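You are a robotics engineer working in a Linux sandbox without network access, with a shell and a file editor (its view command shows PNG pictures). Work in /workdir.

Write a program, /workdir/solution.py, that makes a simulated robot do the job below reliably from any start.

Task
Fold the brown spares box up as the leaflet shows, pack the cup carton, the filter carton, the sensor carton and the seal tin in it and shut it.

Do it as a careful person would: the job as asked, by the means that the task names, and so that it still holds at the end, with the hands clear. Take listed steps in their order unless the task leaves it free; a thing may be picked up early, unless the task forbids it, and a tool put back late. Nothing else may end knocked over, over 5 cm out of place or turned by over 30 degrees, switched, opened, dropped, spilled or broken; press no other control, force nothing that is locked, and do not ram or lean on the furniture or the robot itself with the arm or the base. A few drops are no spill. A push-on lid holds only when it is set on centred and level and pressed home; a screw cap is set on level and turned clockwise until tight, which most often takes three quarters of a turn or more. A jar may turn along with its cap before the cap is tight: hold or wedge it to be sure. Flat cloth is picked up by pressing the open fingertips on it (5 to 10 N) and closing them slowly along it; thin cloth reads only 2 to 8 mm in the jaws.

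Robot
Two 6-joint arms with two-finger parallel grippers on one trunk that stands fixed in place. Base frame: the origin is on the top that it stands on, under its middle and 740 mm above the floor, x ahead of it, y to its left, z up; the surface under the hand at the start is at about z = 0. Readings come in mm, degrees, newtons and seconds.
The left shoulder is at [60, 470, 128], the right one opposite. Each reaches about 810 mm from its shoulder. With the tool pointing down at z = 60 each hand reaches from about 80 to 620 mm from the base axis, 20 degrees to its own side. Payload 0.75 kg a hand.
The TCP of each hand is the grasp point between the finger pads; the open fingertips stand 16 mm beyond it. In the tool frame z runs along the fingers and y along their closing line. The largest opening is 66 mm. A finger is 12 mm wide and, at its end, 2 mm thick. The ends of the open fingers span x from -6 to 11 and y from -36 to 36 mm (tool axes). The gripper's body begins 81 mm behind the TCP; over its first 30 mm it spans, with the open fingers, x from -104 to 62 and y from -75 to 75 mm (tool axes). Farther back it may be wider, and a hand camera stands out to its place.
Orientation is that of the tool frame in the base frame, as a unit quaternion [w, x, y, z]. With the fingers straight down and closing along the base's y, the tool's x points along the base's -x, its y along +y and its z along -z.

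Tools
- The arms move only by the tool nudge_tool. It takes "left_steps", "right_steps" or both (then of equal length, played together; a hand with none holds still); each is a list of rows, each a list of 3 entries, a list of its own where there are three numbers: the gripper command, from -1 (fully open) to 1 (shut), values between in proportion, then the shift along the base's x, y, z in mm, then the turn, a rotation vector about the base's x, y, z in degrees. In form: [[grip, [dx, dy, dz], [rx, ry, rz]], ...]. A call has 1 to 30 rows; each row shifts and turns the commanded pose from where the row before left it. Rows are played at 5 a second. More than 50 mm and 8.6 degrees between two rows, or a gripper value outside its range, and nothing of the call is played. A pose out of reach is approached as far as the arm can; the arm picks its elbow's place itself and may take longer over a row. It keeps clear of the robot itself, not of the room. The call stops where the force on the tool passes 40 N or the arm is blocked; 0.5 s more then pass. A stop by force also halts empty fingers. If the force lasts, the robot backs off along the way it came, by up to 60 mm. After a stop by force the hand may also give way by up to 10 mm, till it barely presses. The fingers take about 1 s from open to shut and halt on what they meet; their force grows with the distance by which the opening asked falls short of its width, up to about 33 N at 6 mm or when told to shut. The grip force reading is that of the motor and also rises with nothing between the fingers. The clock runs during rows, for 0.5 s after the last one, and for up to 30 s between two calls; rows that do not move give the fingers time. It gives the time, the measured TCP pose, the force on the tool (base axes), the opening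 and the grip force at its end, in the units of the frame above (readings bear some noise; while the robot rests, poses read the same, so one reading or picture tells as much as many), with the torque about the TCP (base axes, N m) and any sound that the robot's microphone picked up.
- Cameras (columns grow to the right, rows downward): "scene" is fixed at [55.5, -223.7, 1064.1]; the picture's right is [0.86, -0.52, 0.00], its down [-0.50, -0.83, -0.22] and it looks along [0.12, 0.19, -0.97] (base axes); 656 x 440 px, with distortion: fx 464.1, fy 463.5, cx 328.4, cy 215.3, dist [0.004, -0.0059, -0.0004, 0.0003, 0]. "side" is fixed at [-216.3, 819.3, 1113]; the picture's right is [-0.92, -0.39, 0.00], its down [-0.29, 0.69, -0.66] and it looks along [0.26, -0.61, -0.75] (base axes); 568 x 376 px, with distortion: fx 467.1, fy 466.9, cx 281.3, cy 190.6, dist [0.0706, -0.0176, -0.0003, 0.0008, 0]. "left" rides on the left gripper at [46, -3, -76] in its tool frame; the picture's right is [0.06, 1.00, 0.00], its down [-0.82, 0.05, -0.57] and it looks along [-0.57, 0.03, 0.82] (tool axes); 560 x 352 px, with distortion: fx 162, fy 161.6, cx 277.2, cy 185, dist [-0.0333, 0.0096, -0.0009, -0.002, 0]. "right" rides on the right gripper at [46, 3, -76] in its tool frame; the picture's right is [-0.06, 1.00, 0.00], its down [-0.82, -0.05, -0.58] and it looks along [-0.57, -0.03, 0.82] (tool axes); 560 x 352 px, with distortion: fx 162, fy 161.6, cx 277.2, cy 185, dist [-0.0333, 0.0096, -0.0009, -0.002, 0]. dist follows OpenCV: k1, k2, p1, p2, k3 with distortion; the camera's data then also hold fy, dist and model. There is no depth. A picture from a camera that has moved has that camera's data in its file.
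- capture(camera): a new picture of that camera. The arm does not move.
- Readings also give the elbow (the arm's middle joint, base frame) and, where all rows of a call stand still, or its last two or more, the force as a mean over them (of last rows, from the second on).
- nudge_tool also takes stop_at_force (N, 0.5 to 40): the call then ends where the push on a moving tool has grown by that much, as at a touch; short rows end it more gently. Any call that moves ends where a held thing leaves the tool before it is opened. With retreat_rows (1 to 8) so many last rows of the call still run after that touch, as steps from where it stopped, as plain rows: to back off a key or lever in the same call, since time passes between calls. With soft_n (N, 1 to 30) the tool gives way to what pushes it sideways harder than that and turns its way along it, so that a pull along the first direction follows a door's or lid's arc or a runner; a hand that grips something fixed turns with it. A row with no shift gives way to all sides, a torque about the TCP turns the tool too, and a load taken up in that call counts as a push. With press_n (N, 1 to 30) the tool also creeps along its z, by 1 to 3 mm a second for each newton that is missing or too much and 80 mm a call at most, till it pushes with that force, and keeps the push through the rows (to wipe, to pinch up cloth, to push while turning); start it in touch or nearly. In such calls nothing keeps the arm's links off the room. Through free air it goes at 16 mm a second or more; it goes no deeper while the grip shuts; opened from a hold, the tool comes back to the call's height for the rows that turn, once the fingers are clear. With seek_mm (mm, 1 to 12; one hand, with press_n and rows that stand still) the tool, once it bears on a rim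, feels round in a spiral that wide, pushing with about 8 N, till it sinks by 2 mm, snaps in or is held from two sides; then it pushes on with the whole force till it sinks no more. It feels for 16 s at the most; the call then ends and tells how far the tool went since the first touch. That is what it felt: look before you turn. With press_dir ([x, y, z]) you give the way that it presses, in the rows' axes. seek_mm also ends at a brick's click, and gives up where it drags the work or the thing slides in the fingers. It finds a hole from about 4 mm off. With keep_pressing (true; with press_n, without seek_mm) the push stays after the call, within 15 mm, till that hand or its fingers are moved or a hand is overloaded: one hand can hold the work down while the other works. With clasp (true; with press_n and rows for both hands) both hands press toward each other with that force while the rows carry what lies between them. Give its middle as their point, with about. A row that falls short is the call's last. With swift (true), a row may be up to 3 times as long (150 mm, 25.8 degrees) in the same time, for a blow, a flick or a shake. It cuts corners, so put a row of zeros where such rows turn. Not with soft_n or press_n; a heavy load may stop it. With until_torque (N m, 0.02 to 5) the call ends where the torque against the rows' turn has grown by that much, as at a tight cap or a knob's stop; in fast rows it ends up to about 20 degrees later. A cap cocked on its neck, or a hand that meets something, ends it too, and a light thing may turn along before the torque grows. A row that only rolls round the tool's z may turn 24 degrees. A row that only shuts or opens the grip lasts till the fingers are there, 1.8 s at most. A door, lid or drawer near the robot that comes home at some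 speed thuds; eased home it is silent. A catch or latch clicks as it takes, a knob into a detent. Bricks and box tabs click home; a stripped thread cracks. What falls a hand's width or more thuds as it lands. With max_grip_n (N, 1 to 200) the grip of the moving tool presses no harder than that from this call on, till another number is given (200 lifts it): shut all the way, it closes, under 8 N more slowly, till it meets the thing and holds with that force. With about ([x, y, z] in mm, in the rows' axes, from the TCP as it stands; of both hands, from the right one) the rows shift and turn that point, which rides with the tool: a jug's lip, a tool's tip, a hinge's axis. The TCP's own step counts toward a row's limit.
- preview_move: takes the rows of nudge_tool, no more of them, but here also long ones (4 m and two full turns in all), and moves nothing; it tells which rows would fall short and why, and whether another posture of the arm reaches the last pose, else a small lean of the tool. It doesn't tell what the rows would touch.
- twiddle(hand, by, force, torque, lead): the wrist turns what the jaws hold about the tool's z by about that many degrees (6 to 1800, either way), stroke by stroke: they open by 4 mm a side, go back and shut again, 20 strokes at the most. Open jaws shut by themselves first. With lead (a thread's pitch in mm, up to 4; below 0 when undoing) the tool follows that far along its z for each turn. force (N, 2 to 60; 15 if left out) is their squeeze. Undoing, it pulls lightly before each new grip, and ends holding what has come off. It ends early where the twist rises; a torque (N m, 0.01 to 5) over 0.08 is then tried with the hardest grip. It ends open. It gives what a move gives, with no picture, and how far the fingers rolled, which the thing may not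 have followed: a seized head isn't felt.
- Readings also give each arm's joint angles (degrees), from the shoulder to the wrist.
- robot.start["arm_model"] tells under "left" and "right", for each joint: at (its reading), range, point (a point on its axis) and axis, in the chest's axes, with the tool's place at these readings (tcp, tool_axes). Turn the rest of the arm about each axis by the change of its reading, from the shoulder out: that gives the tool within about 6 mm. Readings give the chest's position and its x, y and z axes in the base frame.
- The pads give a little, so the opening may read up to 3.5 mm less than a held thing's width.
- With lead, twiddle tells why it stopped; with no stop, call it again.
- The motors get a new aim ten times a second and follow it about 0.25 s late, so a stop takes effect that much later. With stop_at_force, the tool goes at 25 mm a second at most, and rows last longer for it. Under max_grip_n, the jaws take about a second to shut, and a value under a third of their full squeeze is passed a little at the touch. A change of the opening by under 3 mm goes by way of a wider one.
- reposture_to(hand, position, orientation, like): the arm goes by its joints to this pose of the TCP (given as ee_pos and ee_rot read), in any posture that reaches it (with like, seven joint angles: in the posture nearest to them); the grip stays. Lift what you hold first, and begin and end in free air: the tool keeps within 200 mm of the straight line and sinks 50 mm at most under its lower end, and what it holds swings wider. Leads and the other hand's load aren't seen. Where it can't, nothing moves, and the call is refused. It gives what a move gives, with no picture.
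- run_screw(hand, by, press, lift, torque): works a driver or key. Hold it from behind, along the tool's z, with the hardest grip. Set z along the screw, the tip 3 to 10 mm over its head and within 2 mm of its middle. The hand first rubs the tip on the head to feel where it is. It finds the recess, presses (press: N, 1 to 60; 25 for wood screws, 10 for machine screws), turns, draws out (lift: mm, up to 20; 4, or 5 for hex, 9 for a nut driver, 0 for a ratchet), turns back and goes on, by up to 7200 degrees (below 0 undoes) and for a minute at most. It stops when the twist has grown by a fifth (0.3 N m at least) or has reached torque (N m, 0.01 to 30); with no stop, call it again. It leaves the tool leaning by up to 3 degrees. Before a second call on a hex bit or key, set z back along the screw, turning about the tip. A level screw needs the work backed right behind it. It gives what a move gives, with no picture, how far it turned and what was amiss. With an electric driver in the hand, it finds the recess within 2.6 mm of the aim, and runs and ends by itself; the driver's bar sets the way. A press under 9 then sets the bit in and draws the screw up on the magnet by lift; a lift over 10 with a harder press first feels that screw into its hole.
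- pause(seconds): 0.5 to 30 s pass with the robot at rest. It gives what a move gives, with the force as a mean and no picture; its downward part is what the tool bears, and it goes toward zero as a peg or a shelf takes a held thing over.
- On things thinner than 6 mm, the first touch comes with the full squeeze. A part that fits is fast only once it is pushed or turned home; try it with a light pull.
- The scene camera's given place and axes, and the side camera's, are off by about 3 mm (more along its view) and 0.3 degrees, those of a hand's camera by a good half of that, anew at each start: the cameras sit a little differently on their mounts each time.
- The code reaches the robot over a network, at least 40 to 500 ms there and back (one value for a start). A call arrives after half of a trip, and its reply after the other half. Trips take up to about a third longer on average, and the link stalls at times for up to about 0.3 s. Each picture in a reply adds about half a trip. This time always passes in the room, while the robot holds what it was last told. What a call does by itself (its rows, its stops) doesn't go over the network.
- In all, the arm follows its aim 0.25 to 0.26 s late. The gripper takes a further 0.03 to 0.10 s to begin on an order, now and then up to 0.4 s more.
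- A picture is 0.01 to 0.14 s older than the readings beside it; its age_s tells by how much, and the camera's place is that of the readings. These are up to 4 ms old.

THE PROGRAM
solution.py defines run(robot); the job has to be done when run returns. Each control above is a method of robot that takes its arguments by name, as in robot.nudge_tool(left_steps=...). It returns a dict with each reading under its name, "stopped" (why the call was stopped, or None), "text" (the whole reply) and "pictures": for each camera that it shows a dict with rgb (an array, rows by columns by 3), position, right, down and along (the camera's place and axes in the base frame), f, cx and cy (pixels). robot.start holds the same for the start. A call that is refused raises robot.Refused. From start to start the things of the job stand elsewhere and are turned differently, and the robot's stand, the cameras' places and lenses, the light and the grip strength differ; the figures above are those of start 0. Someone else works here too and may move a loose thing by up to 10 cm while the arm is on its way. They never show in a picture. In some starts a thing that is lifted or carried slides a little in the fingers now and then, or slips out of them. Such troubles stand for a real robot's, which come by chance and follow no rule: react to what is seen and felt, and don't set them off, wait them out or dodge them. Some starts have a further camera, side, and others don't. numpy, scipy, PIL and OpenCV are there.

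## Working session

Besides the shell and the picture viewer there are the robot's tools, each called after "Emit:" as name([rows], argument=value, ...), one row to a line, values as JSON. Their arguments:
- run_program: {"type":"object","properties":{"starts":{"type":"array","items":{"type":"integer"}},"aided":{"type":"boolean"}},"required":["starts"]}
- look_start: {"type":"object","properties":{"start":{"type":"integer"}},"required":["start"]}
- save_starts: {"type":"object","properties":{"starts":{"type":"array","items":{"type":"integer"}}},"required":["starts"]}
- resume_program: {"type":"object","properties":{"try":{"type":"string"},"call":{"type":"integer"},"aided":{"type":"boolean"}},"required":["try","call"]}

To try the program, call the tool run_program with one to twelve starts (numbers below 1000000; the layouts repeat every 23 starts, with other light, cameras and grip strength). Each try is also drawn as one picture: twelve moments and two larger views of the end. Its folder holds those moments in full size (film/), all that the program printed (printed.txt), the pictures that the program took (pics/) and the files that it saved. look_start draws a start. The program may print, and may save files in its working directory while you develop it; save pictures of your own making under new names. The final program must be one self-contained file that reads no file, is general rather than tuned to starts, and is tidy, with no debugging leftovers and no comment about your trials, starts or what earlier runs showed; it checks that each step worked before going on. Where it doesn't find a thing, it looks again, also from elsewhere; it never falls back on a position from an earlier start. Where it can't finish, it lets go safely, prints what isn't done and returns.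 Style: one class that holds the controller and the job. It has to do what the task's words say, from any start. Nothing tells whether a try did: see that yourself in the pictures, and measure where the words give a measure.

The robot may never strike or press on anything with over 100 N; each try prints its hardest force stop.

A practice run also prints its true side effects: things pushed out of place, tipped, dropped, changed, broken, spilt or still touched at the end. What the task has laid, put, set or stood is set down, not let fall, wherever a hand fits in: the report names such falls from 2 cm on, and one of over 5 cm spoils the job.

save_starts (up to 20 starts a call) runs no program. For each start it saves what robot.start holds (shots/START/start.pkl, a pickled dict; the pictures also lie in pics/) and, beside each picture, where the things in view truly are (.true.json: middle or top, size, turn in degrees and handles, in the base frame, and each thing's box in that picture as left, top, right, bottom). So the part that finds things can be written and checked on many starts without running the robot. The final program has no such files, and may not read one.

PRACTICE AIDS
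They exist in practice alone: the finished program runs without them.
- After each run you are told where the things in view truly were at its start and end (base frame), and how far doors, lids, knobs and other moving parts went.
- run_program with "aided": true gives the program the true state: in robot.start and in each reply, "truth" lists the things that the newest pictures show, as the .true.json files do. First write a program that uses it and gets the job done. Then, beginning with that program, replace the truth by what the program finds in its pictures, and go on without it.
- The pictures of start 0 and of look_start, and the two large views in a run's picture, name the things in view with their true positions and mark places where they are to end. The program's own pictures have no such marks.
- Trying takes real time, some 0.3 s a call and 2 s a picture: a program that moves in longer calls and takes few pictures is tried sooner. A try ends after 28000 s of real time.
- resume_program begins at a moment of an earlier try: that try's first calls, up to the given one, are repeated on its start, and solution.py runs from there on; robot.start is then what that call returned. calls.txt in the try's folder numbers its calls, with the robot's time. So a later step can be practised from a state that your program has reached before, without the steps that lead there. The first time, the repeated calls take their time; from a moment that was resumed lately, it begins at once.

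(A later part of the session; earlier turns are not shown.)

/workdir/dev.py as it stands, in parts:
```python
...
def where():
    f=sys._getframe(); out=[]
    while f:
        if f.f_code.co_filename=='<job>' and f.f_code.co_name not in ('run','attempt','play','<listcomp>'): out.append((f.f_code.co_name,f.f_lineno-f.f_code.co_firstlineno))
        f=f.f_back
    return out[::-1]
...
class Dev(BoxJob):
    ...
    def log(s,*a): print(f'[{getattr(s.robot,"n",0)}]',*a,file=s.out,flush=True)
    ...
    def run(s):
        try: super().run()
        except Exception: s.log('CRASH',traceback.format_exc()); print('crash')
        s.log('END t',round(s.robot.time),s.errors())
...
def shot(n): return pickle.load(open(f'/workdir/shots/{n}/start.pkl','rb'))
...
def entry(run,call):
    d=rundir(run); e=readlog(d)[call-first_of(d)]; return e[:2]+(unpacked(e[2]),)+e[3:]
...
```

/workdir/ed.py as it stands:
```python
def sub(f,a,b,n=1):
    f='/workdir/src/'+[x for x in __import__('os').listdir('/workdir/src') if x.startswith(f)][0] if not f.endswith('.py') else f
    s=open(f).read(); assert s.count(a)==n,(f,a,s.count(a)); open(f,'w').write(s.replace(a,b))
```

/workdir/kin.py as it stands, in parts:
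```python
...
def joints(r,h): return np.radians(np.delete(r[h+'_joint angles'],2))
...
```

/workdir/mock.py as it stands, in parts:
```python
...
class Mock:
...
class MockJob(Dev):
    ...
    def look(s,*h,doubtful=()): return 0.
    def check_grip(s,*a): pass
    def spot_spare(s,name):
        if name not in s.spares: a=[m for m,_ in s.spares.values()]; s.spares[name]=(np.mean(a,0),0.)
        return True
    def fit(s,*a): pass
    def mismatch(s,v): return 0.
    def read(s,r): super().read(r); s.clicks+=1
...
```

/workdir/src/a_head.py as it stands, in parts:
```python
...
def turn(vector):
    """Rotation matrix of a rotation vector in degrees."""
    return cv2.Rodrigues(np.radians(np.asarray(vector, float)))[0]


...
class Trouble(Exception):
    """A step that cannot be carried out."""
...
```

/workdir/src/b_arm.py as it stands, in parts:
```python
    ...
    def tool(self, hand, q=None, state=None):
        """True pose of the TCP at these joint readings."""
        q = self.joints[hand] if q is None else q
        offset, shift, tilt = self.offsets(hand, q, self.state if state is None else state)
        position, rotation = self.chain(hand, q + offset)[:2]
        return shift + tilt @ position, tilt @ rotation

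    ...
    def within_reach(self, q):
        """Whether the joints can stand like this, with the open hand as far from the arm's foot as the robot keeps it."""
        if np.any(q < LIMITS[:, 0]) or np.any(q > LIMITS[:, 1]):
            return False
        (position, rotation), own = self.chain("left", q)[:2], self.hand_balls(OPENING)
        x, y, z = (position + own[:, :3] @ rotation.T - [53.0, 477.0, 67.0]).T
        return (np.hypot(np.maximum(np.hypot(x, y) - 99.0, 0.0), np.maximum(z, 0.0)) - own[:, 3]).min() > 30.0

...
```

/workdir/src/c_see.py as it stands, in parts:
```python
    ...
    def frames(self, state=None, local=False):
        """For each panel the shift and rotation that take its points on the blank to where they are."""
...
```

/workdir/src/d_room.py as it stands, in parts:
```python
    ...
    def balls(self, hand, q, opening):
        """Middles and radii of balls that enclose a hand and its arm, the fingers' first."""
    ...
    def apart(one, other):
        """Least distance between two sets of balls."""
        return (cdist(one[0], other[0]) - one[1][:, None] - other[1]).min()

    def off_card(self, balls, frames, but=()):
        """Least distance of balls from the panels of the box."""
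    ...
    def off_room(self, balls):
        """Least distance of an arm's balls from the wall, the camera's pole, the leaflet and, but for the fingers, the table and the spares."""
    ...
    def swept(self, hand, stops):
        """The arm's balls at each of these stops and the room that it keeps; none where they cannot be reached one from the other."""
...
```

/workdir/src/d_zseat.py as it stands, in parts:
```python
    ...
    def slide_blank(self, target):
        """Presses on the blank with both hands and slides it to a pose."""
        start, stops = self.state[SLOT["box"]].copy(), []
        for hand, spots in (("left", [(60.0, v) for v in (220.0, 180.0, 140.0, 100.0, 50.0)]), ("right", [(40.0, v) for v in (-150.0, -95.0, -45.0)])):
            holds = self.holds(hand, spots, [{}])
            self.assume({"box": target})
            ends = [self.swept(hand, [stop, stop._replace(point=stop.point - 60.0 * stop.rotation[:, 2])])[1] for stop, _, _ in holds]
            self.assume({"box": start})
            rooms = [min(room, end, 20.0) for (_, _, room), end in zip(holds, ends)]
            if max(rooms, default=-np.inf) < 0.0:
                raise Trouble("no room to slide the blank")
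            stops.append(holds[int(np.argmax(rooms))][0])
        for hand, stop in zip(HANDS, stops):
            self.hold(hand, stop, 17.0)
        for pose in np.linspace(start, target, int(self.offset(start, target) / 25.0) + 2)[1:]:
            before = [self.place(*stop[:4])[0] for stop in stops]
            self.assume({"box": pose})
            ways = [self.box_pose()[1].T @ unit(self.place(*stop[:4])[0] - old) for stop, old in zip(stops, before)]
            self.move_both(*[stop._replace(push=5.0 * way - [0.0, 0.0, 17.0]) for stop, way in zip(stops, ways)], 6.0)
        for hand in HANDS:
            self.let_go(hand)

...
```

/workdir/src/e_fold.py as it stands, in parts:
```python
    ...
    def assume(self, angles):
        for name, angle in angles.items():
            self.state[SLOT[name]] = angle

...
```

```bash
cd /workdir; cat src/c_see.py src/c_zfind.py
```

```text
    # ------------------------------------------------------------------ pictures

    def view_of(self, name, picture):
        """A picture with its camera's data, in the working frame."""
        rgb, cx, dist = picture["rgb"], picture["cx"], np.array(picture.get("dist", np.zeros(5)), float)
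        position = np.array(picture["position"], float)
        rotation = Rotation.from_matrix(np.array([picture["right"], picture["down"], picture["along"]]).T).as_matrix()
        if self.mirrored:
            rgb, cx, dist = rgb[:, ::-1], rgb.shape[1] - 1 - cx, dist * [1, 1, 1, -1, 1]
            position, rotation = MIRROR @ position, MIRROR @ rotation @ np.diag([-1.0, 1.0, 1.0])
        view = {"name": name, "dist": dist, "position": position, "rotation": rotation, "jolt": np.zeros(6),
                "focus": np.array([picture["f"], picture.get("fy", picture["f"])]), "middle": np.array([cx, picture["cy"]]),
                "joints": dict(self.joints)}
        if name in HANDS:
            tcp, axes = self.chain(name, self.joints[name])[:2]
            view.update(position=axes.T @ (position - tcp), rotation=axes.T @ rotation)
        rgb = cv2.GaussianBlur(np.ascontiguousarray(rgb, np.float32), (0, 0), 0.6)
        rgb = rgb * self.gain(view, rgb)
        light = rgb.mean(2)
        red, green = (rgb[..., 0] - rgb[..., 1]) / (light + 20.0), (rgb[..., 1] - rgb[..., 2]) / (light + 20.0)
        brown = red + 0.3 * green
        card = 1.0 * ((brown > 0.16) & (light > 40.0)) - 1.0 * ((brown < 0.12) & (light > 115.0))
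        view.update(rgb=rgb, light=light, red=red, green=green, brown=brown, card=card)
        return view

    def gain(self, view, rgb):
        """Gains that give the table its usual colour, from the first picture of this camera that shows enough of it."""
        name = self.real(view["name"])
        if name not in self.gains:
            pixels = self.project(view, self.camera(view), np.array(list(product(range(0, 340, 8), range(-400, 400, 8), [0.0]))))
            colours = np.stack([self.sample(rgb[..., band], pixels, 0.0) for band in range(3)], 1)
            colours = colours[colours.mean(1) > max(70.0, 0.7 * np.percentile(colours.mean(1), 95))]
            if len(colours) < 300:
                return 1.0
            order = np.argsort(colours[:, 0] / colours[:, 1])
            self.gains[name] = TABLE / np.median(colours[order[len(order) // 20:len(order) // 4]], 0)
        return self.gains[name]

    def capture(self, name):
        if name in HANDS:
            self.wait(0.5)
        return self.view_of(name, self.robot.capture(camera=self.real(name))["pictures"][self.real(name)])

    def camera(self, view, state=None):
        """True place and axes of the camera that took a picture."""
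        state = self.state if state is None else state
        name = view["name"]
        error = state[SLOT[name]][-6:]
        position, rotation = view["position"] + error[:3], turn(error[3:]) @ view["rotation"]
        if name in HANDS:
            tcp, axes = self.tool(name, view["joints"][name], state)
            position, rotation = tcp + axes @ position, axes @ rotation
        return position + view["jolt"][:3], turn(view["jolt"][3:]) @ rotation

    @staticmethod
    def project(view, camera, points):
        """Pixels of points; NaN for points far outside the field of view."""
        local = (points - camera[0]) @ camera[1]
        depth = np.where(local[..., 2] > 5.0, local[..., 2], np.nan)
        x, y = local[..., 0] / depth, local[..., 1] / depth
        k, r2 = view["dist"], x * x + y * y
        scale = 1.0 + k[0] * np.minimum(r2, 5.0) + k[1] * np.minimum(r2, 5.0) ** 2
        return np.stack([x * scale + 2 * k[2] * x * y + k[3] * (r2 + 2 * x * x),
                         y * scale + k[2] * (r2 + 2 * y * y) + 2 * k[3] * x * y], -1) * view["focus"] + view["middle"]

    @staticmethod
    def sample(image, pixels, outside=np.nan):
        pixels = np.nan_to_num(pixels, nan=-9.0)
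        return map_coordinates(image, [pixels[..., 1], pixels[..., 0]], order=1, cval=outside)

    def see_fingers(self, view):
        """Learns how a hand's camera sits on its mount from where its picture shows the fingertips."""
        hand, steps = view["name"], np.arange(-7.0, 7.1, 0.25)
        slot = SLOT[hand][-6:]

        def pixels(error, y):
            camera = view["position"] + error[:3], turn(error[3:]) @ view["rotation"]
            return self.project(view, camera, np.array([[x, y, TIP[2]] for x in (0.5, 2.5, 4.5, 6.5)]))

        for y in (self.width[hand] / 2, -self.width[hand] / 2):
            error = self.state[slot]
            edge = pixels(error, y)
            inward = unit(pixels(error, 0.9 * y) - edge)
            profile = self.sample(view["light"], edge[:, None] + steps[:, None] * inward[:, None]).mean(0)
            rise = np.gradient(profile)
            near = np.abs(steps - steps[rise.argmax()]) <= 2.0
            if np.ptp(profile[near]) > 55.0:
                slope = np.zeros(len(self.state))
                slope[slot] = [((pixels(error + 0.01 * way, y) - edge) * inward).sum(1).mean() / 0.01 for way in np.eye(6)]
                gain = self.cover @ slope / (slope @ self.cover @ slope + 0.3 ** 2)
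                self.state = self.state + gain * np.average(steps, weights=near * np.maximum(rise, 0.0) ** 2)
                self.cover = self.cover - np.outer(gain, slope @ self.cover)

    # ------------------------------------------------------------------ the model of the box

    @staticmethod
    def outline(name):
        _, a, b, rest = PANELS[name]
        return np.array([a, b] + rest)

    def edge_points(self):
        """Points along every panel's outline: panel, place on the blank, outward direction."""
        panel, points, normals = [], [], []
        for index, name in enumerate(PANELS):
            corners = self.outline(name)
            for a, b in zip(corners, np.roll(corners, -1, 0)):
                length = np.linalg.norm(b - a)
                if length > 12.0:
                    along = (b - a) / length
                    for distance in np.linspace(3.0, length - 3.0, int(length / 4.5)):
                        panel.append(index)
                        points.append([*(a + along * distance), CARD / 2])
                        normals.append([along[1], -along[0], 0.0])
        return np.array(panel), np.array(points), np.array(normals)

    def frames(self, state=None, local=False):
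        """For each panel the shift and rotation that take its points on the blank to where they are."""
        state = self.state if state is None else state
        frames = {"floor": (np.zeros(3), np.eye(3)) if local else self.box_pose(state)}
        for name in CREASES:
            parent, a, b, _ = PANELS[name]
            pivot = np.array([*a, CARD / 2])
            fold = turn(unit([b[0] - a[0], b[1] - a[1], 0.0]) * state[SLOT[name][0]])
            shift, rotation = frames[parent]
            frames[name] = (shift + rotation @ (pivot - fold @ pivot), rotation @ fold)
        return frames

    def hits(self, frames, eye, targets):
        """Per panel and sight line, how far along the line from the eye to the target it is met (inf if not)."""
        reach = np.full((len(PANELS), len(targets)), np.inf)
        for index, name in enumerate(PANELS):
            shift, rotation = frames[name]
            start, lines = (eye - shift) @ rotation, (targets - eye) @ rotation
            corners = self.outline(name)
            sides = np.roll(corners, -1, 0) - corners
            normals = np.stack([sides[:, 1], -sides[:, 0]], 1)
            slopes = np.concatenate([lines[:, :2] @ normals.T, lines[:, 2:], -lines[:, 2:]], 1)
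            gaps = np.concatenate([((corners - start[:2]) * normals).sum(1), [CARD - start[2], start[2]]])
            cuts = gaps / np.where(np.abs(slopes) < 1e-9, 1e-9, slopes)
            enter = np.where(slopes <= -1e-9, cuts, 0.0).max(1)
            leave = np.where(slopes > -1e-9, cuts, np.inf).min(1)
            reach[index] = np.where(enter < leave, enter, np.inf)
        return reach

    def placed(self, frames):
        """The edge points where they now are, and the rotation of the panel of each."""
        panel, points, _ = self.edges
        shifts, rotations = (np.array([frames[name][part] for name in PANELS])[panel] for part in (0, 1))
        return shifts + np.einsum("nij,nj->ni", rotations, points), rotations

    def silhouette(self, view, state):
        """The pixels of a picture that the box should cover."""
        points, rotations = self.placed(self.frames(state))
        pixels = self.project(view, self.camera(view, state), points[:, None] + rotations[:, None, :, 2] * [[-CARD / 2], [CARD / 2]])
        mask = np.zeros(view["light"].shape, np.uint8)
        for index in range(len(PANELS)):
            mine = pixels[(self.edges[0] == index)[:, None] & np.isfinite(pixels[..., 0])]
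            if len(mine) > 2:
                cv2.fillConvexPoly(mask, cv2.convexHull(np.int32(4 * np.clip(mine, -4000, 4000))), 1, shift=2)
        return mask > 0

    def seen_edges(self, view, state):
        """The model's edge points that a camera sees, with their pixels, outward directions and what lies behind."""
        camera, frames = self.camera(view, state), self.frames(state)
        panel, (points, rotations) = self.edges[0], self.placed(frames)
        normals, faces = np.einsum("nij,nj->ni", rotations, self.edges[2]), rotations[:, :, 2]
        along = np.cross(faces, normals)
        across = unit(np.cross(along, points - camera[0]))
        across *= np.sign((across * normals).sum(1))[:, None]
        points = points + faces * (CARD / 2 * np.sign((across * faces).sum(1)))[:, None]
        pixels = self.project(view, camera, points)
        height, width = view["light"].shape
        keep = np.all((pixels > 2) & (pixels < [width - 3, height - 3]), 1)
        panel, points, along, across, pixels = panel[keep], points[keep], along[keep], across[keep], pixels[keep]
        grain = np.linalg.norm(points - camera[0], axis=1)[:, None] / view["focus"][0]
        behind = self.hits(frames, camera[0], points + across * np.maximum(2.0 * grain, 1.5)).min(0)
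        tangent = unit(self.project(view, camera, points + along) - pixels)
        outward = np.stack([tangent[:, 1], -tangent[:, 0]], 1)
        outward *= np.sign(((self.project(view, camera, points + across) - pixels) * outward).sum(1))[:, None]
        return {"panel": panel, "points": points, "pixels": pixels, "outward": outward, "behind": behind,
                "camera": camera, "frames": frames}

    def edge_offsets(self, view, edges, radius):
        """How far out along its normal the card truly ends at each edge point, and whether that was seen."""
        steps = np.arange(-radius - 1.5, radius + 1.6, 0.5)
        lines = edges["pixels"][:, None] + steps[None, :, None] * edges["outward"][:, None]
        brown, light = self.sample(view["brown"], lines), self.sample(view["light"], lines, 0.0)
        drop = np.nan_to_num(brown[:, :-6] - brown[:, 6:])
        drop[np.minimum(light[:, :-6], light[:, 6:]) < 62.0] = 0.0
        best = drop.argmax(1)
        found = (drop.max(1) > 0.08) & (best > 0) & (best < drop.shape[1] - 1) & np.isinf(edges["behind"])
        best, rows = np.clip(best, 1, drop.shape[1] - 2), np.arange(len(best))
        a, b, c = drop[rows, best - 1], drop[rows, best], drop[rows, best + 1]
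        return steps[3:-3][best] + 0.25 * (a - c) / np.minimum(a - 2 * b + c, -1e-6), found

    def edge_slopes(self, view, edges, state):
        """Change of each edge point's pixel along its normal with the state, and with a jolt of the camera."""
        camera, points, frames = edges["camera"], edges["points"], edges["frames"]
        slope = np.stack([((self.project(view, camera, points + 0.1 * axis) - edges["pixels"]) * edges["outward"]).sum(1)
                          for axis in np.eye(3)], 1) / 0.1
        by_camera = -np.concatenate([slope, np.radians(np.cross(points - camera[0], slope))], 1)
        by_state = np.zeros((len(points), len(state)))
        for index in SLOT[view["name"]]:
            moved = self.camera(view, state + 0.01 * (np.arange(len(state)) == index))
            by_state[:, index] = by_camera @ np.concatenate([moved[0] - camera[0], turn_of(moved[1] @ camera[1].T)]) / 0.01
        by_state[:, SLOT["box"][:2]] = slope[:, :2]
        by_state[:, SLOT["box"][2]] = np.radians(np.cross(points - frames["floor"][0], slope))[:, 2]
        for index, name in enumerate(PANELS):
            mine = edges["panel"] == index
            while name != "floor":
                parent, a, b, _ = PANELS[name]
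                shift, rotation = frames[name]
                lever = np.cross(points[mine] - shift - rotation @ [*a, CARD / 2], slope[mine])
                by_state[mine, SLOT[name][0]] = np.radians(lever @ rotation @ unit([b[0] - a[0], b[1] - a[1], 0.0]))
                name = parent
        return by_state, by_camera

    def fit(self, views, radii=(8, 5, 3, 2)):
        """Fits the state to the card's edges in these pictures, looking for them within so many pixels."""
        size = len(self.state)
        total = size + 6 * len(views)
        prior = np.zeros((total, total))
        prior[:size, :size] = np.linalg.inv(self.cover)
        jolts = [[0.7] * 3 + [0.15] * 3 if view["name"] in HANDS else [0.5] * 3 + [0.02] * 3 for view in views]
        prior[size:, size:] = np.diag(1.0 / np.ravel(jolts) ** 2)
        change = np.zeros(total)
        for radius in radii:
            slopes, offsets = [], []
            state = self.state + change[:size]
            for index, view in enumerate(views):
                view["jolt"] = change[size + 6 * index:size + 6 * index + 6]
                edges = self.seen_edges(view, state)
                offset, found = self.edge_offsets(view, edges, radius)
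                by_state, by_camera = self.edge_slopes(view, edges, state)
                slope = np.zeros((len(offset), total))
                slope[:, :size], slope[:, size + 6 * index:size + 6 * index + 6] = by_state, by_camera
                slopes.append(slope[found])
                offsets.append(offset[found])
            slope, offset = np.nan_to_num(np.concatenate(slopes)), np.concatenate(offsets)
            step, noise = np.zeros(total), max(1.0, radius / 2.5)
            for scale in (3.0, 2.0, 1.5, 1.0, 1.0, 1.0):
                weight = 1.0 / (1.0 + ((offset - slope @ step) / (scale * noise)) ** 2) ** 2 / (1.3 * noise) ** 2
                information = prior + slope.T @ (slope * weight[:, None])
                step = np.linalg.solve(information, slope.T @ (weight * offset) - prior @ change)
            change += step
        self.state = self.state + change[:size]
        self.cover = np.linalg.inv(information)[:size, :size]

    def loosen(self, **spreads):
        """Allows for things having moved."""
        for name, spread in spreads.items():
            slot = SLOT[name]
            self.cover[slot, slot] += np.square(spread)

    def mismatch(self, views):
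        """The share of the box's silhouette in which the pictures show something else."""
        covered = np.concatenate([view["card"][self.silhouette(view, self.state)] for view in views])
        return ((covered < 0).sum() + 1) / ((covered != 0).sum() + 1)

    def measure(self, views, name):
        """Tries a crease at all angles. Gives whether one of them suits the pictures much better than the assumed one."""
        shift, rotation = self.frames()[name]
        middle = shift + rotation @ [*PANELS[name][1], 0.0] / 2 + rotation @ [*PANELS[name][2], 0.0] / 2
        grains = [max(np.linalg.norm(self.camera(view)[0] - middle), 120.0) / view["focus"][0] for view in views]

        def area(angle):
            state = self.shaped({name: angle})
            return sum(view["card"][self.silhouette(view, state)].sum() * grain ** 2 for view, grain in zip(views, grains))

        best = max(np.arange(0.0, 112.0, 3.0), key=area)
        better = abs(best - self.angle(name)) > 4.0 and area(best) > area(self.angle(name)) + 250.0 * len(views)
        if better:
            self.assume({name: best})
        return better

    def look(self, *hands, doubtful=()):
        """Fits the estimate to new pictures; the doubtful creases may stand at any angle. Gives how far the box has moved."""
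        fixed = [self.capture(name) for name in (self.fixed if doubtful or not hands else self.fixed[:1])]
        views = fixed + [self.capture(hand) for hand in hands]
        self.loosen(box=[4.0, 4.0, 1.5], **{hand: WANDER for hand in hands},
                    **{name: [6.0 if name in doubtful else 1.5] for name in CREASES
                       if name in doubtful or name in ("back", "lid") and self.angle(name) > 5.0})
        start, cover = self.state.copy(), self.cover

        def refit(angles, pose):
            self.state, self.cover = start.copy(), cover
            self.assume({**angles, "box": pose})
            self.fit(views)

        self.fit(views)
        for _ in range(2):
            if any([self.measure(views, name) for name in doubtful]):
                refit({name: self.angle(name) for name in doubtful}, start[SLOT["box"]])
        mismatch, kept = self.mismatch(fixed), (self.state, self.cover)
        if mismatch > 0.07:
            refit({name: self.angle(name) for name in doubtful}, self.find_box(fixed)[1])
            if self.mismatch(fixed) > 0.8 * mismatch:
                self.state, self.cover = kept
        return self.offset(self.state[SLOT["box"]], start[SLOT["box"]])

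    @staticmethod
    def offset(pose, other):
        """How far the corners of the box lie apart in two poses, roughly."""
        return np.hypot(np.linalg.norm(pose[:2] - other[:2]), 2.5 * (pose[2] - other[2]))

    # ------------------------------------------------------------------ finding things

    def locate(self, views, evidence, solids, near, reach, yaws, grain):
        """Where on the table, within reach of a point, solids cover most evidence: (share of a full match, x, y, yaw).

        Solids are (weight, corners) and are painted one over the other as the cameras would see them."""
        def shadows(eye, yaw):
            for weight, corners in solids:
                points = corners @ about(2, np.radians(yaw)).T + [*near, 0.0]
                yield weight, eye[:2] + (points - eye)[:, :2] * eye[2] / np.maximum(eye[2] - points[:, 2:], 0.3 * eye[2]) - near

        scores, full = 0.0, 0.0
        for view, image in zip(views, evidence):
            camera = self.camera(view)
            half = int(max(np.abs(shadow).max() for yaw in yaws for _, shadow in shadows(camera[0], yaw)) / grain) + 2
            axis = grain * np.arange(-half - int(reach / grain), half + int(reach / grain) + 1)
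            ground = np.stack(np.meshgrid(near[0] + axis, near[1] + axis, [0.0]), -1)[:, :, 0]
            plan = self.sample(image, self.project(view, camera, ground), 0.0).astype(np.float32)
            stamps = np.zeros((len(yaws), 2 * half + 1, 2 * half + 1), np.float32)
            for stamp, yaw in zip(stamps, yaws):
                for weight, shadow in shadows(camera[0], yaw):
                    cv2.fillConvexPoly(stamp, cv2.convexHull(np.int32(16 * (shadow / grain + half))), weight, shift=4)
            scores = scores + np.array([cv2.matchTemplate(plan, stamp, cv2.TM_CCORR) for stamp in stamps])
            full = full + np.abs(stamps).sum((1, 2))[:, None, None]
        scores = scores / full
        turned, row, column = np.unravel_index(scores.argmax(), scores.shape)
        return (float(scores.max()), *(near + grain * (np.array([column, row]) - int(reach / grain))), yaws[turned])

    def find_box(self, views):
        """Looks for the box, in the shape that it is thought to have, all over the table."""
        panels = [shift + np.array([[*corner, z] for corner in self.outline(name) for z in (0.0, CARD)]) @ rotation.T
                  for name, (shift, rotation) in self.frames(local=True).items()]
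        ring = np.array([[-14.0, -14.0, 0.0], [14.0, -14.0, 0.0], [14.0, 14.0, 0.0], [-14.0, 14.0, 0.0]])
        solids = [(-1.0, (panel[:, None] + ring).reshape(-1, 3)) for panel in panels] + [(1.0, panel) for panel in panels]
        evidence = [view["card"] for view in views]
        _, x, y, yaw = self.locate(views, evidence, solids, np.array([180.0, 0.0]), 260.0, np.arange(-180, 180, 5), 5.0)
        share, *pose = self.locate(views, evidence, solids, np.array([x, y]), 30.0, yaw + np.arange(-6, 7), 2.0)
        return share, np.array(pose)

    def find_leaflet(self, views):
        """Finds the foot of the leaflet, a white board that leans back by 30 degrees."""
        def board(half, low, high):
            return np.array([[x, y, 0.0] for x in (-half, half) for y in (low, high)]) @ turn([60, 0, 0]).T

        front = np.array([[x, y, 0.0] for x in (-235.0, 235.0) for y in (-25.0, 0.0)])
        solids = [(-1.0, np.vstack([front, board(235.0, 0.0, 150.0)])), (1.0, board(210.0, 0.0, 150.0)), (0.3, board(190.0, 20.0, 150.0))]
        evidence = [(view["light"] > 110.0) * np.where(view["brown"] > 0.14, -0.3, np.clip((view["red"] + 0.01) / 0.02, -1.0, 1.0))
                    for view in views]
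        _, x, y, yaw = self.locate(views, evidence, solids, np.array([150.0, 0.0]), 340.0, np.arange(-180, 180, 5), 6.0)
        share, x, y, yaw = self.locate(views, evidence, solids, np.array([x, y]), 50.0, yaw + np.arange(-6, 7), 2.5)
        if share > 0.15:
            self.leaflet = (np.array([x, y, 0.0]), turn([0, 0, yaw]) @ turn([60, 0, 0]))
        return share

    @staticmethod
    def colour_of(name, view):
        """For each pixel how much it looks like a spare, from -1 to 1."""
        light = view["light"]
        red, green = (view[band] * (light + 20.0) / 170.0 for band in ("red", "green"))
        tests = {"cup carton": [(-red - green - 0.21) / 0.1],
                 "seal tin": [(-red - 0.14) / 0.05, (green + 0.05) / 0.05],
                 "sensor carton": [(green - 1.5 * red - 0.04) / 0.04, (green - 0.2) / 0.06, (red + 0.03) / 0.03],
                 "filter carton": [(light - 110.0) / 25.0, (red + 0.07) / 0.02, (red - green + 0.085) / 0.03, (0.08 - green) / 0.04]}
        return np.maximum(np.clip(np.min(tests[name], 0), -1.0, 1.0), np.clip((light - 210.0) / 20.0, -1.0, 0.3))

    def find_spare(self, name, views, near, reach):
        """Looks for a spare near a point: (share of a full match, middle, yaw, size as it lies)."""
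        def solid(size, margin):
            if name == "seal tin":
                plan = [(size[0] / 2 + margin) * np.array([np.cos(a), np.sin(a)]) for a in np.radians(range(0, 360, 20))]
            else:
                plan = [(np.array(size[:2]) / 2 + margin) * corner for corner in product((-1, 1), (-1, 1))]
            return np.array([[*corner, z] for corner in plan for z in (TRAY, TRAY + size[2])])

        evidence, size = [self.colour_of(name, view) for view in views], SPARES[name]
        solids = [(-1.0, solid(size, 8.0)), (1.0, solid(size, 0.0))]
        _, x, y, yaw = self.locate(views, evidence, solids, near, reach, [0] if name == "seal tin" else np.arange(0, 180, 15), 3.0)
        for _ in range(2):
            share, x, y, yaw = self.locate(views, evidence, solids, np.array([x, y]), 14.0,
                                           [0] if name == "seal tin" else yaw + np.arange(-12, 13, 2), 1.0)
        return share, np.array([x, y]), yaw
```

```bash
cd /workdir; cat dev.py mk.py show.py
```

```text
import pickle, numpy as np, time, sys, glob, os, cv2, copy, traceback
from PIL import Image
np.set_printoptions(precision=1,suppress=True,linewidth=200)
def source(parts=None):
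    return ''.join(open(f).read() for f in sorted(glob.glob('/workdir/src/*.py')))
import types; sys.modules['job']=types.ModuleType('job'); G=sys.modules['job'].__dict__
SRC=globals().get('FROZEN') or source()
exec(compile(SRC,'<job>','exec'),G); globals().update({k:v for k,v in G.items() if not k.startswith('__') and k!='run'})
import linecache; linecache.cache['<job>']=(len(SRC),None,SRC.splitlines(True),'<job>')
TN={'front':'front wall','rim':'wall top','inner':'inner wall','back':'back wall','lid':'lid','flap':'lid flap'}
for s,n in (('+','right'),('-','left')): TN.update({'side'+s:n+' side','front ear'+s:n+' front ear','back ear'+s:n+' back ear','wing'+s:n+' lid wing'})
def where():
    f=sys._getframe(); out=[]
    while f:
        if f.f_code.co_filename=='<job>' and f.f_code.co_name not in ('run','attempt','play','<listcomp>'): out.append((f.f_code.co_name,f.f_lineno-f.f_code.co_firstlineno))
        f=f.f_back
    return out[::-1]
def packed(r):
    r=dict(r); r['pictures']={n:{**p,'rgb':cv2.imencode('.png',np.ascontiguousarray(p['rgb']),[cv2.IMWRITE_PNG_COMPRESSION,1])[1]} for n,p in r.get('pictures',{}).items()}; return r
def unpacked(r):
    r=dict(r); r['pictures']={n:{**p,'rgb':cv2.imdecode(p['rgb'],1) if p['rgb'].ndim<3 else p['rgb']} for n,p in r.get('pictures',{}).items()}; return r
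class Rec:
    def __init__(s,robot):
        s.robot=robot; s.start=robot.start; s.Refused=robot.Refused; s.f=open('log.pkl','wb'); s.n=0; s.last=robot.start; s.job=None; s.time=robot.start.get('time_s',0)
        s.keep=getattr(robot,'mock',0) is not True
        pickle.dump(('start',{},packed(robot.start),None,[]),s.f)
    def __getattr__(s,n):
        def f(**k):
            r=getattr(s.robot,n)(**k); s.n+=1; s.last=r
            if 'time_s' in r: s.time=r['time_s']
            if r.get('stopped') and s.job: s.job.log('STOP',r['stopped'][:110],where()[:3])
            if s.keep: pickle.dump((n,k,packed(r),s.job.snap() if s.job else None,where()),s.f); s.f.flush()
            return r
        return f
def readlog(d):
    out=[]
    with open(d+'/log.pkl','rb') as f:
        while True:
            try: out.append(pickle.load(f))
            except (EOFError,pickle.UnpicklingError): return out
def truth_of(r,mirrored=False):
    T={t['name']:t for t in r.get('truth',[])}; out={}
    for k,n in TN.items():
        if mirrored: k=k.translate(str.maketrans('+-','-+'))
        if 'brown spares box '+n in T: out[k]=T['brown spares box '+n]['now']
    if 'brown spares box' in T:
        b=T['brown spares box']; out['box']=[b['centre'][0],b['centre'][1],b['yaw'],b['tilt'],b['centre'][2]]
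        if mirrored: out['box'][1]*=-1; out['box'][2]=(360-b['yaw'])%360-180
    return out
def short(k): return k.replace('front ear','fe').replace('back ear','be').replace('side','s').replace('wing','w')
class Dev(BoxJob):
    def __init__(s,robot,record=True):
        s.out=open('out.txt','a') if record else sys.stdout
        super().__init__(Rec(robot) if record else robot)
        s.first=0; s.last_step=99
        if record: s.robot.job=s; open('src.txt','w').write(SRC)
    def log(s,*a): print(f'[{getattr(s.robot,"n",0)}]',*a,file=s.out,flush=True)
    def snap(s): return {k:v for k,v in s.__dict__.items() if k not in ('robot','out','edges','first','last_step') and not callable(v)}
    def truth(s): return truth_of(s.robot.last,s.mirrored)
    def errors(s):
        t=s.truth(); b=t.pop('box',None)
        return (f"dbox {s.state[SLOT['box']]-b[:3]} " if b else '')+' '.join(f'{short(k)} {s.angle(k):.0f}/{v:.0f}' for k,v in t.items() if abs(v-s.angle(k))>3.5)
    def steps(s): return list(super().steps())[s.first:s.last_step]
    def attempt(s,stage,step,arguments,creases):
        i=[x[2:4] for x in BoxJob.steps(s)].index((step,arguments))
        pickle.dump((s.robot.n,s.snap()),open(f'ck_{i}.pkl','wb')); s.index=i
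        s.log('STEP',i,step.__name__,*arguments,'t',round(s.robot.time),'box',s.state[SLOT['box']])
        super().attempt(stage,step,arguments,creases)
        t=s.truth()
        if creases and t: s.log('  done',' '.join(f'{short(k)} {s.angle(k):.0f}/{t.get(k,np.nan):.0f}' for k in creases))
    def look(s,*hands,doubtful=()):
        before={h:s.fingertip(h) for h in hands}; t0=time.process_time(); moved=super().look(*hands,doubtful=doubtful)
        s.log('  look',*[f'{h[0]} {s.fingertip(h)-before[h]}' for h in hands],f'moved {moved:.0f} cpu {time.process_time()-t0:.1f}',s.errors())
        return moved
    def resume(s,run,step,last=99):
        n,d=pickle.load(open(glob.glob(f'/workdir/runs/{run}*/ck_{step}.pkl')[0],'rb')); s.__dict__.update(d); s.robot.n=n; s.first=step; s.last_step=last; s.index=step-1
        open('first.txt','w').write(str(n)); s.begin=lambda:None; return s
    def load(s,run,call):
        e=entry(run,call); s.__dict__.update(e[3]); s.robot.n=call; open('first.txt','w').write(str(call))
        if 'time_s' in e[2]: s.read(e[2])
        return s
    def run(s):
        try: super().run()
        except Exception: s.log('CRASH',traceback.format_exc()); print('crash')
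        s.log('END t',round(s.robot.time),s.errors())
    def st(s,h,f=0,tag=''):
        t=s.truth(); b=t.pop('box',None); o=s.__dict__.setdefault('_told',{})
        ch=' '.join(f"{short(k)}={v:.0f}" for k,v in t.items() if abs(v-o.get(k,0))>1.4); o.update({k:v for k,v in t.items() if abs(v-o.get(k,0))>1.4})
        s.log(tag,h[0],'tip',s.fingertip(h,f),'F',s.force[h].round(),'w',s.width[h],'box',b and [int(x) for x in b[:4]],ch)
    def draw(s,view,state=None):
        im=view['rgb'].clip(0,255).astype(np.uint8).copy()
        e=s.seen_edges(view,s.state if state is None else state)
        for p,b in zip(e['pixels'],e['behind']):
            if b>.99: im[int(round(p[1])),int(round(p[0]))]=(0,0,255)
        return im
def grid(ims,cols,path,scale=1):
    h=max(i.shape[0] for i in ims); w=max(i.shape[1] for i in ims)
    o=np.zeros(((len(ims)+cols-1)//cols*h,cols*w,3),np.uint8)
    for k,i in enumerate(ims): o[k//cols*h:k//cols*h+i.shape[0],k%cols*w:k%cols*w+i.shape[1]]=i
    if scale!=1: o=cv2.resize(o,None,fx=scale,fy=scale,interpolation=cv2.INTER_CUBIC if scale>1 else cv2.INTER_AREA)
    Image.fromarray(o).save(path)
class Fake:
    def __init__(s,start): s.start=start; s.last=start; s.n=0
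def shot(n): return pickle.load(open(f'/workdir/shots/{n}/start.pkl','rb'))
def lastrun(k=1): return sorted(glob.glob('/workdir/runs/*'))[-k]
def rundir(run): return sorted(glob.glob(f'/workdir/runs/{run}*'))[0]
Z=np.zeros(3); A=np.array
def hull_points(opening):
    secs=[(16,-2.6,9.4,0,2),(8,-6,11.5,0,4.5),(0,-9,14,.5,7.5),(-20,-17,17,2,16),(-40,-28,27,4,26),(-75,-28,27,5,27)]
    P=[]
    for z in np.arange(16,-76,-4.):
        c=[np.interp(-z,[-s[0] for s in secs],[s[k] for s in secs]) for k in range(1,5)]
        for x in np.linspace(c[0],c[1],5):
            for y in (c[2],(c[2]+c[3])/2,c[3]): P+=[(x,opening/2+y,z),(x,-opening/2-y,z)]
    n=len(P)
    for lo,hi in (((-40,-75,-105),(35,75,-75)),((40,-12,-95),(62,12,-73)),((-120,-25,-148),(-40,25,-100)),((-38,-38,-230),(38,38,-105))):
        P+=[(x,y,z) for x in np.linspace(lo[0],hi[0],6) for y in np.linspace(lo[1],hi[1],11) for z in np.linspace(lo[2],hi[2],4)]
    return np.array(P),n
def panel_gaps(j,pts,state=None):
    out={}
    for name,(sh,R) in j.frames(state,local=True).items():
        l=(pts-sh)@R; c=j.outline(name); s=np.roll(c,-1,0)-c; n=unit(np.stack([s[:,1],-s[:,0]],1))
        d=np.maximum(((l[:,None,:2]-c)*n).sum(2).max(1),0); e=np.maximum(np.abs(l[:,2]-1.5)-1.5,0); out[name]=np.hypot(d,e)
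    return out
def first_of(d): return int(open(d+'/first.txt').read()) if os.path.exists(d+'/first.txt') else 0
def entry(run,call):
    d=rundir(run); e=readlog(d)[call-first_of(d)]; return e[:2]+(unpacked(e[2]),)+e[3:]
def job_at(e,start=None):
    """a controller as it was just after the call of this log entry"""
    j=Dev.__new__(Dev); j.out=sys.stdout; j.robot=Fake(e[2]); j.edges=j.edge_points(); j.clicks=0; j.__dict__.update(copy.deepcopy(e[3]))
    if 'left_ee_pos' in e[2]: j.read(e[2])
    return j
"""python3 mk.py ['body of run(robot)' | - ] : dev solution with the sources frozen in"""
import sys,glob
src=''.join(open(f).read() for f in sorted(glob.glob('/workdir/src/*.py')))
body=sys.argv[1] if len(sys.argv)>1 else 'Dev(robot).run()'
tail=sys.stdin.read() if body=='-' else 'def run(robot):\n    '+body+'\n'
open('/workdir/solution.py','w').write("import os; os.environ['OMP_NUM_THREADS']='1'; os.environ['OPENBLAS_NUM_THREADS']='1'\nFROZEN="+repr(src)+'\n'+open('/workdir/dev.py').read()+'\n'+tail)
compile(open('/workdir/solution.py').read(),'s','exec')
"""python3 show.py RUN FIRST LAST [finger] : calls of a run"""
import sys; from dev import *
d=rundir(sys.argv[1]); L=readlog(d); f=first_of(d); a,b=int(sys.argv[2]),int(sys.argv[3]); fin=int(sys.argv[4]) if len(sys.argv)>4 else 0
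told={}
for c in range(max(a-1,f+1),min(b+1,f+len(L))):
    e=L[c-f]
    if e[0]=='capture' or e[3] is None: continue
    j=job_at(e); t=truth_of(e[2],j.mirrored); bx=t.pop('box',None)
    ch=' '.join(f'{short(k)}={v:.0f}' for k,v in t.items() if abs(v-told.get(k,0))>1.4); told.update({k:v for k,v in t.items() if abs(v-told.get(k,0))>1.4})
    if c<a: continue
    o,Y=j.box_pose(); line=f"{c} {'.'.join(f'{n}{l}' for n,l in e[4] if n not in ('move','attempt'))[-34:]} "
    for h in HANDS:
        if j.real(h)+'_steps' in e[1] or e[0]=='pause' and 0:
            p,R=j.tool(h,j.goal[h]); g=Y.T@(p+R@(TIP+[0,fin*j.width[h]/2,0])-o)
            line+=f"{h[0]} {j.fingertip(h,fin)} err{(j.fingertip(h,fin)-g).round().astype(int)} F{(Y.T@j.force[h]).round().astype(int)} w{j.width[h]} "
    print(' '.join((line+(f'box{np.round(bx[:4]).astype(int)} ' if bx else '')+ch+(' STOP' if e[2].get('stopped') else '')+(' CLICK' if 'click' in e[2]['text'] else '')+(' THUD' if 'thud' in e[2]['text'] else '')).split()).replace('[ ','[').replace(' ]',']'))
```

```bash
cd /workdir; python3 - <<'E'
s=open('mock.py').read()
s=s.replace("    def check_grip(s,*a): pass\n","""    def check_grip(s,*a): pass
    def enter_slit(s,inner):
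        try: return super().enter_slit(inner)
        except Trouble:
            g=np.sign(inner.point[0]); return Stop(np.array([99.*g,95,-1]),turn([0,6*g,0])@inner.rotation,inner.finger,inner.opening,(0,0,-6.))
""")
open('mock.py','w').write(s)
E
(python3 mock.py 0 & python3 mock.py 7; wait); grep -v "look\|choose" tmp/mock/7/out.txt | head -40 | cut -c1-200
```

```text
Stopped, because no clear way for the right arm. Not done: fold a side up; fold a side up; fold a back ear in; fold a back ear in; fold a front ear in; fold a front ear in; fold and lock the front wall; raise the back wall; square the back wall; fold a wing in; fold a wing in; fold the flap; pack the cup carton; pack the sensor carton; pack the filter carton; pack the seal tin; shut the lid.
0 calls 27 time 68 cpu 6
Stopped, because no clear way for the left arm. Not done: fold a side up; fold a side up; fold a back ear in; fold a back ear in; fold a front ear in; fold a front ear in; fold and lock the front wall; raise the back wall; square the back wall; fold a wing in; fold a wing in; fold the flap; pack the cup carton; pack the sensor carton; pack the filter carton; pack the seal tin; shut the lid.
7 calls 27 time 67 cpu 7
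[6] STEP calibrate left t 12 box [189. 123. -29.]
[16] STEP calibrate right t 26 box [189. 123. -29.]
[26] STEP fold_side + t 45 box [189. 123. -29.]
[29] TROUBLE fold_side no clear way for the left arm (self.draw_box if self.angle("inner") > 45.0 else self.slide_blank)(target)
[35] END t 67 
```

```bash
cd /workdir; cat > tmp/d1.py <<'E'
import sys; sys.path.insert(0,'/workdir')
from mock import *
os.chdir('/workdir/tmp/mock/0')
class J(MockJob):
    def travel(s,hand,q,opening=None):
        try: return super().travel(hand,q,opening)
        except Trouble:
            op=s.grip[hand] if opening is None else opening
            other=s.balls(OTHER[hand],s.joints[OTHER[hand]],s.width[OTHER[hand]])
            for n,p in (('start',s.goal[hand]),('end',q)):
                b=s.balls(hand,p,op); print(hand,n,np.degrees(p),s.within_reach(p),s.apart(b,other),s.off_room(b),s.off_card(b,s.frames()),s.tool(hand,p)[0])
            print(np.degrees(s.joints[OTHER[hand]]), s.holding, where())
            raise
    def hold(s,hand,stop,force=22.): print('hold',hand,stop.point,stop.rotation[:,2]); return super().hold(hand,stop,force)
for n in (0,7):
    J(Mock(shot(n))).run()
E
python3 tmp/d1.py | cut -c1-250
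```

```text
hold left [60.  50.   4.5] [ 0.2 -0.2 -1. ]
hold right [ 40.  -45.    4.5] [ 0.2  0.1 -1. ]
right start [20.  -6.  84.   0.  95.  74.6] True 465.50040250706206 73.27474800347557 387.9641680814589 [ 385.3 -351.6  296.5]
right end [ 79.9  43.2  53.2 -11.   73.1   7.1] True -17.965007590899056 83.8005360991591 59.03175411461329 [198.6  98.5  78.6]
[ 69.5  -0.6 136.4 -19.2  35.6  22.6] {'left': Stop(point=array([60. , 50. ,  4.5]), rotation=array([[-0.2,  1. ,  0.2],
       [ 1. ,  0.2, -0.2],
       [-0.2,  0.2, -1. ]]), finger=0, opening=0.0, push=(0.0, 0.0, 0.0))} [('seat_box', 6), ('slide_blank', 13), ('hold', 3)]
Stopped, because no clear way for the right arm. Not done: fold a side up; fold a side up; fold a back ear in; fold a back ear in; fold a front ear in; fold a front ear in; fold and lock the front wall; raise the back wall; square the back wall; fold
hold left [60.  50.   5.5] [ 0.4  0.1 -0.9]
hold right [ 40.  -45.    4.5] [-0.2  0.2 -1. ]
right start [20.  -6.  84.   0.  95.  74.5] True 426.402068823494 73.27474800347557 374.95503798999704 [ 385.3 -351.6  296.5]
right end [69.9 32.9 71.7 11.7 65.2 -9.2] True -26.21357899490252 120.41284427763219 59.03175411461335 [211.4  49.6  78.6]
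[ 68.9  10.8 123.7 -35.5  34.3  -6.6] {'left': Stop(point=array([60. , 50. ,  5.5]), rotation=array([[-0.3,  0.9,  0.4],
       [ 1. ,  0.3,  0.1],
       [-0. ,  0.4, -0.9]]), finger=0, opening=0.0, push=(0.0, 0.0, 0.0))} [('seat_box', 6), ('slide_blank', 13), ('hold', 3)]
Stopped, because no clear way for the left arm. Not done: fold a side up; fold a side up; fold a back ear in; fold a back ear in; fold a front ear in; fold a front ear in; fold and lock the front wall; raise the back wall; square the back wall; fold 
```

```bash
cd /workdir; python3 - <<'E'
from ed import sub
s=open('src/d_zseat.py').read()
a=s.index('        start, stops = self.state[SLOT["box"]].copy(), []'); b=s.index('        for hand, stop in zip(HANDS, stops):\n            self.hold(hand, stop, 17.0)')
new='''        start, ways = self.state[SLOT["box"]].copy(), []
        for hand, spots in (("left", product((60.0, 0.0), (220.0, 160.0, 100.0, 50.0))), ("right", product((40.0,), (-150.0, -95.0, -45.0)))):
            holds = self.holds(hand, spots, [{}])
            self.assume({"box": target})
            ends = [self.swept(hand, [stop, stop._replace(point=stop.point - 60.0 * stop.rotation[:, 2])])[1] for stop, _, _ in holds]
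            self.assume({"box": start})
            ways.append([(stop, balls, min(room, end)) for (stop, balls, room), end in zip(holds, ends) if min(room, end) > 0.0])
        room, *stops = max(((min(left[2], right[2], self.apart(left[1], right[1]) - 10.0, 15.0) + 0.01 * (left[0].point[1] - right[0].point[1]),
                             left[0], right[0]) for left, right in product(*ways)), key=lambda entry: entry[0], default=(-np.inf,))
        self.log("slide", np.round(room), [stop.point for stop in stops])
        if room < 0.0:
            raise Trouble("no room to slide the blank")
'''
s=s[:a]+new+s[b:]
open('src/d_zseat.py','w').write(s)
E
time (python3 mock.py 0 & python3 mock.py 7; wait); grep -v "look\|choose" tmp/mock/7/out.txt | head -50 | cut -c1-200
```

```text
Stopped, because the left hand has no room for its work. Not done: fold a wing in; fold the flap; pack the cup carton; pack the sensor carton; pack the filter carton; pack the seal tin; shut the lid.
0 calls 207 time 609 cpu 30
Stopped, because the left hand has no room for its work. Not done: pack the cup carton; pack the sensor carton; pack the filter carton; pack the seal tin; shut the lid.
7 calls 231 time 699 cpu 34
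[6] STEP calibrate left t 12 box [189. 123. -29.]
[16] STEP calibrate right t 26 box [189. 123. -29.]
[26] STEP fold_side + t 45 box [189. 123. -29.]
[26] slide 16.0 [array([60. , 50. ,  4.5]), array([ 40. , -45. ,   6.5])]
[49]   peck [99. 95.  2.] -0.0 3.0
[50]   peck [97.7 95.   2. ] -0.0 3.0
[51]   peck [100.3  95.    2. ] -0.0 3.0
[52]   peck [96.4 95.   2. ] -0.0 3.0
[53]   peck [101.6  95.    2. ] -0.0 3.0
[54]   peck [99. 95.  2.] -0.0 3.0
[55]   peck [95.1 95.   2. ] -0.0 3.0
[56]   peck [102.9  95.    2. ] -0.0 3.0
[65] STEP fold_side - t 147 box [210.  95.   0.]
[70]   peck [-99.  95.   2.] 0.0 3.0
[71]   peck [-97.7  95.    2. ] 0.0 3.0
[72]   peck [-100.3   95.     2. ] 0.0 3.0
[73]   peck [-96.4  95.    2. ] 0.0 3.0
[74]   peck [-101.6   95.     2. ] 0.0 3.0
[75]   peck [-99.  95.   2.] 0.0 3.0
[76]   peck [-95.1  95.    2. ] 0.0 3.0
[77]   peck [-102.9   95.     2. ] 0.0 3.0
[87] STEP fold_ear back + t 216 box [210.  95.   0.]
[94] STEP fold_ear back - t 241 box [210.  95.   0.]
[101] STEP fold_ear front + t 266 box [210.  95.   0.]
[114] STEP fold_ear front - t 306 box [210.  95.   0.]
[128] STEP fold_front t 352 box [210.  95.   0.]
[142] CARD right {'inner': (0, [-21, -43, -28])} [('fold_front', 13), ('move', 4)]
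[143] CARD right {'inner': (0, [-21, -48, -28])} [('fold_front', 13), ('move', 4)]
[144] CARD right {'inner': (0, [-26, -50, -36])} [('fold_front', 13), ('move', 4)]
[147] CLOSE arms 2 room 101 ['right'] [('fold_front', 13), ('move', 4)]
[148] CLOSE arms 2 room 72 ['left'] [('fold_front', 15), ('release', 3), ('move', 4)]
[152] CARD right {'front': (1, [-21, -3, -28]), 'rim': (0, [-21, 3, -28]), 'inner': (0, [-21, 7, -28])} [('fold_front', 17), ('lock_front', 9), ('move', 4)]
[156] STEP raise_back t 419 box [210.  95.   0.]
[167] CARD right {'side+': (0, [-21, 3, -28])} [('raise_back', 15), ('tip_box', 9), ('move', 4)]
[171] CARD right {'side+': (0, [-21, 3, -28])} [('raise_back', 19), ('move', 4)]
[178] STEP square_back t 476 box [190.  20.   0.]
[181] CARD right {'rim': (0, [-28, -26, -40]), 'inner': (0, [-26, -24, -36])} [('square_back', 1), ('prepare', 6), ('hold', 5)]
[184] CARD left {'lid': (0, [-21, 35, -28]), 'flap': (0, [-72, 25, -132]), 'wing+': (1, [-88, 25, -100])} [('square_back', 3), ('move', 4)]
[186] CARD left {'flap': (0, [-40, -75, -85]), 'lid': (0, [-28, -55, -72])} [('square_back', 5), ('move', 4)]
[187] STEP fold_wing - t 507 box [190.  20.   0.]
[189] CARD right {'rim': (0, [-28, -26, -40]), 'inner': (0, [-26, -24, -36])} [('fold_wing', 27), ('prepare', 6), ('hold', 2)]
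[197] CARD left {'flap': (0, [23, 22, -32])} [('fold_wing', 27), ('twist', 5), ('move', 4)]
[200] CARD left {'flap': (2, [5, 75, -75])} [('fold_wing', 27), ('twist', 8), ('move', 4)]
[207] STEP fold_wing + t 581 box [190.  20.   0.]
[211] CARD left {'flap': (0, [23, -22, -32])} [('fold_wing', 27), ('twist', 5), ('move', 4)]
[214] CARD left {'flap': (2, [5, -75, -75])} [('fold_wing', 27), ('twist', 8), ('move', 4)]
[220] STEP fold_flap t 636 box [190.  20.   0.]
[228] CARD left {'flap': (1, [-21, 3, -28])} [('fold_flap', 14), ('twist', 3), ('move', 4)]
[229] CARD left {'lid': (0, [-21, 20, -28]), 'wing-': (1, [-72, 25, -100]), 'flap': (0, [-21, -11, -28])} [('fold_flap', 14), ('twist', 5), ('move', 4)]
[231] CARD left {'wing-': (1, [-72, 25, -100])} [('fold_flap', 14), ('twist', 8), ('move', 4)]
real	0m33.950s
user	1m2.805s
sys	0m0.265s
```

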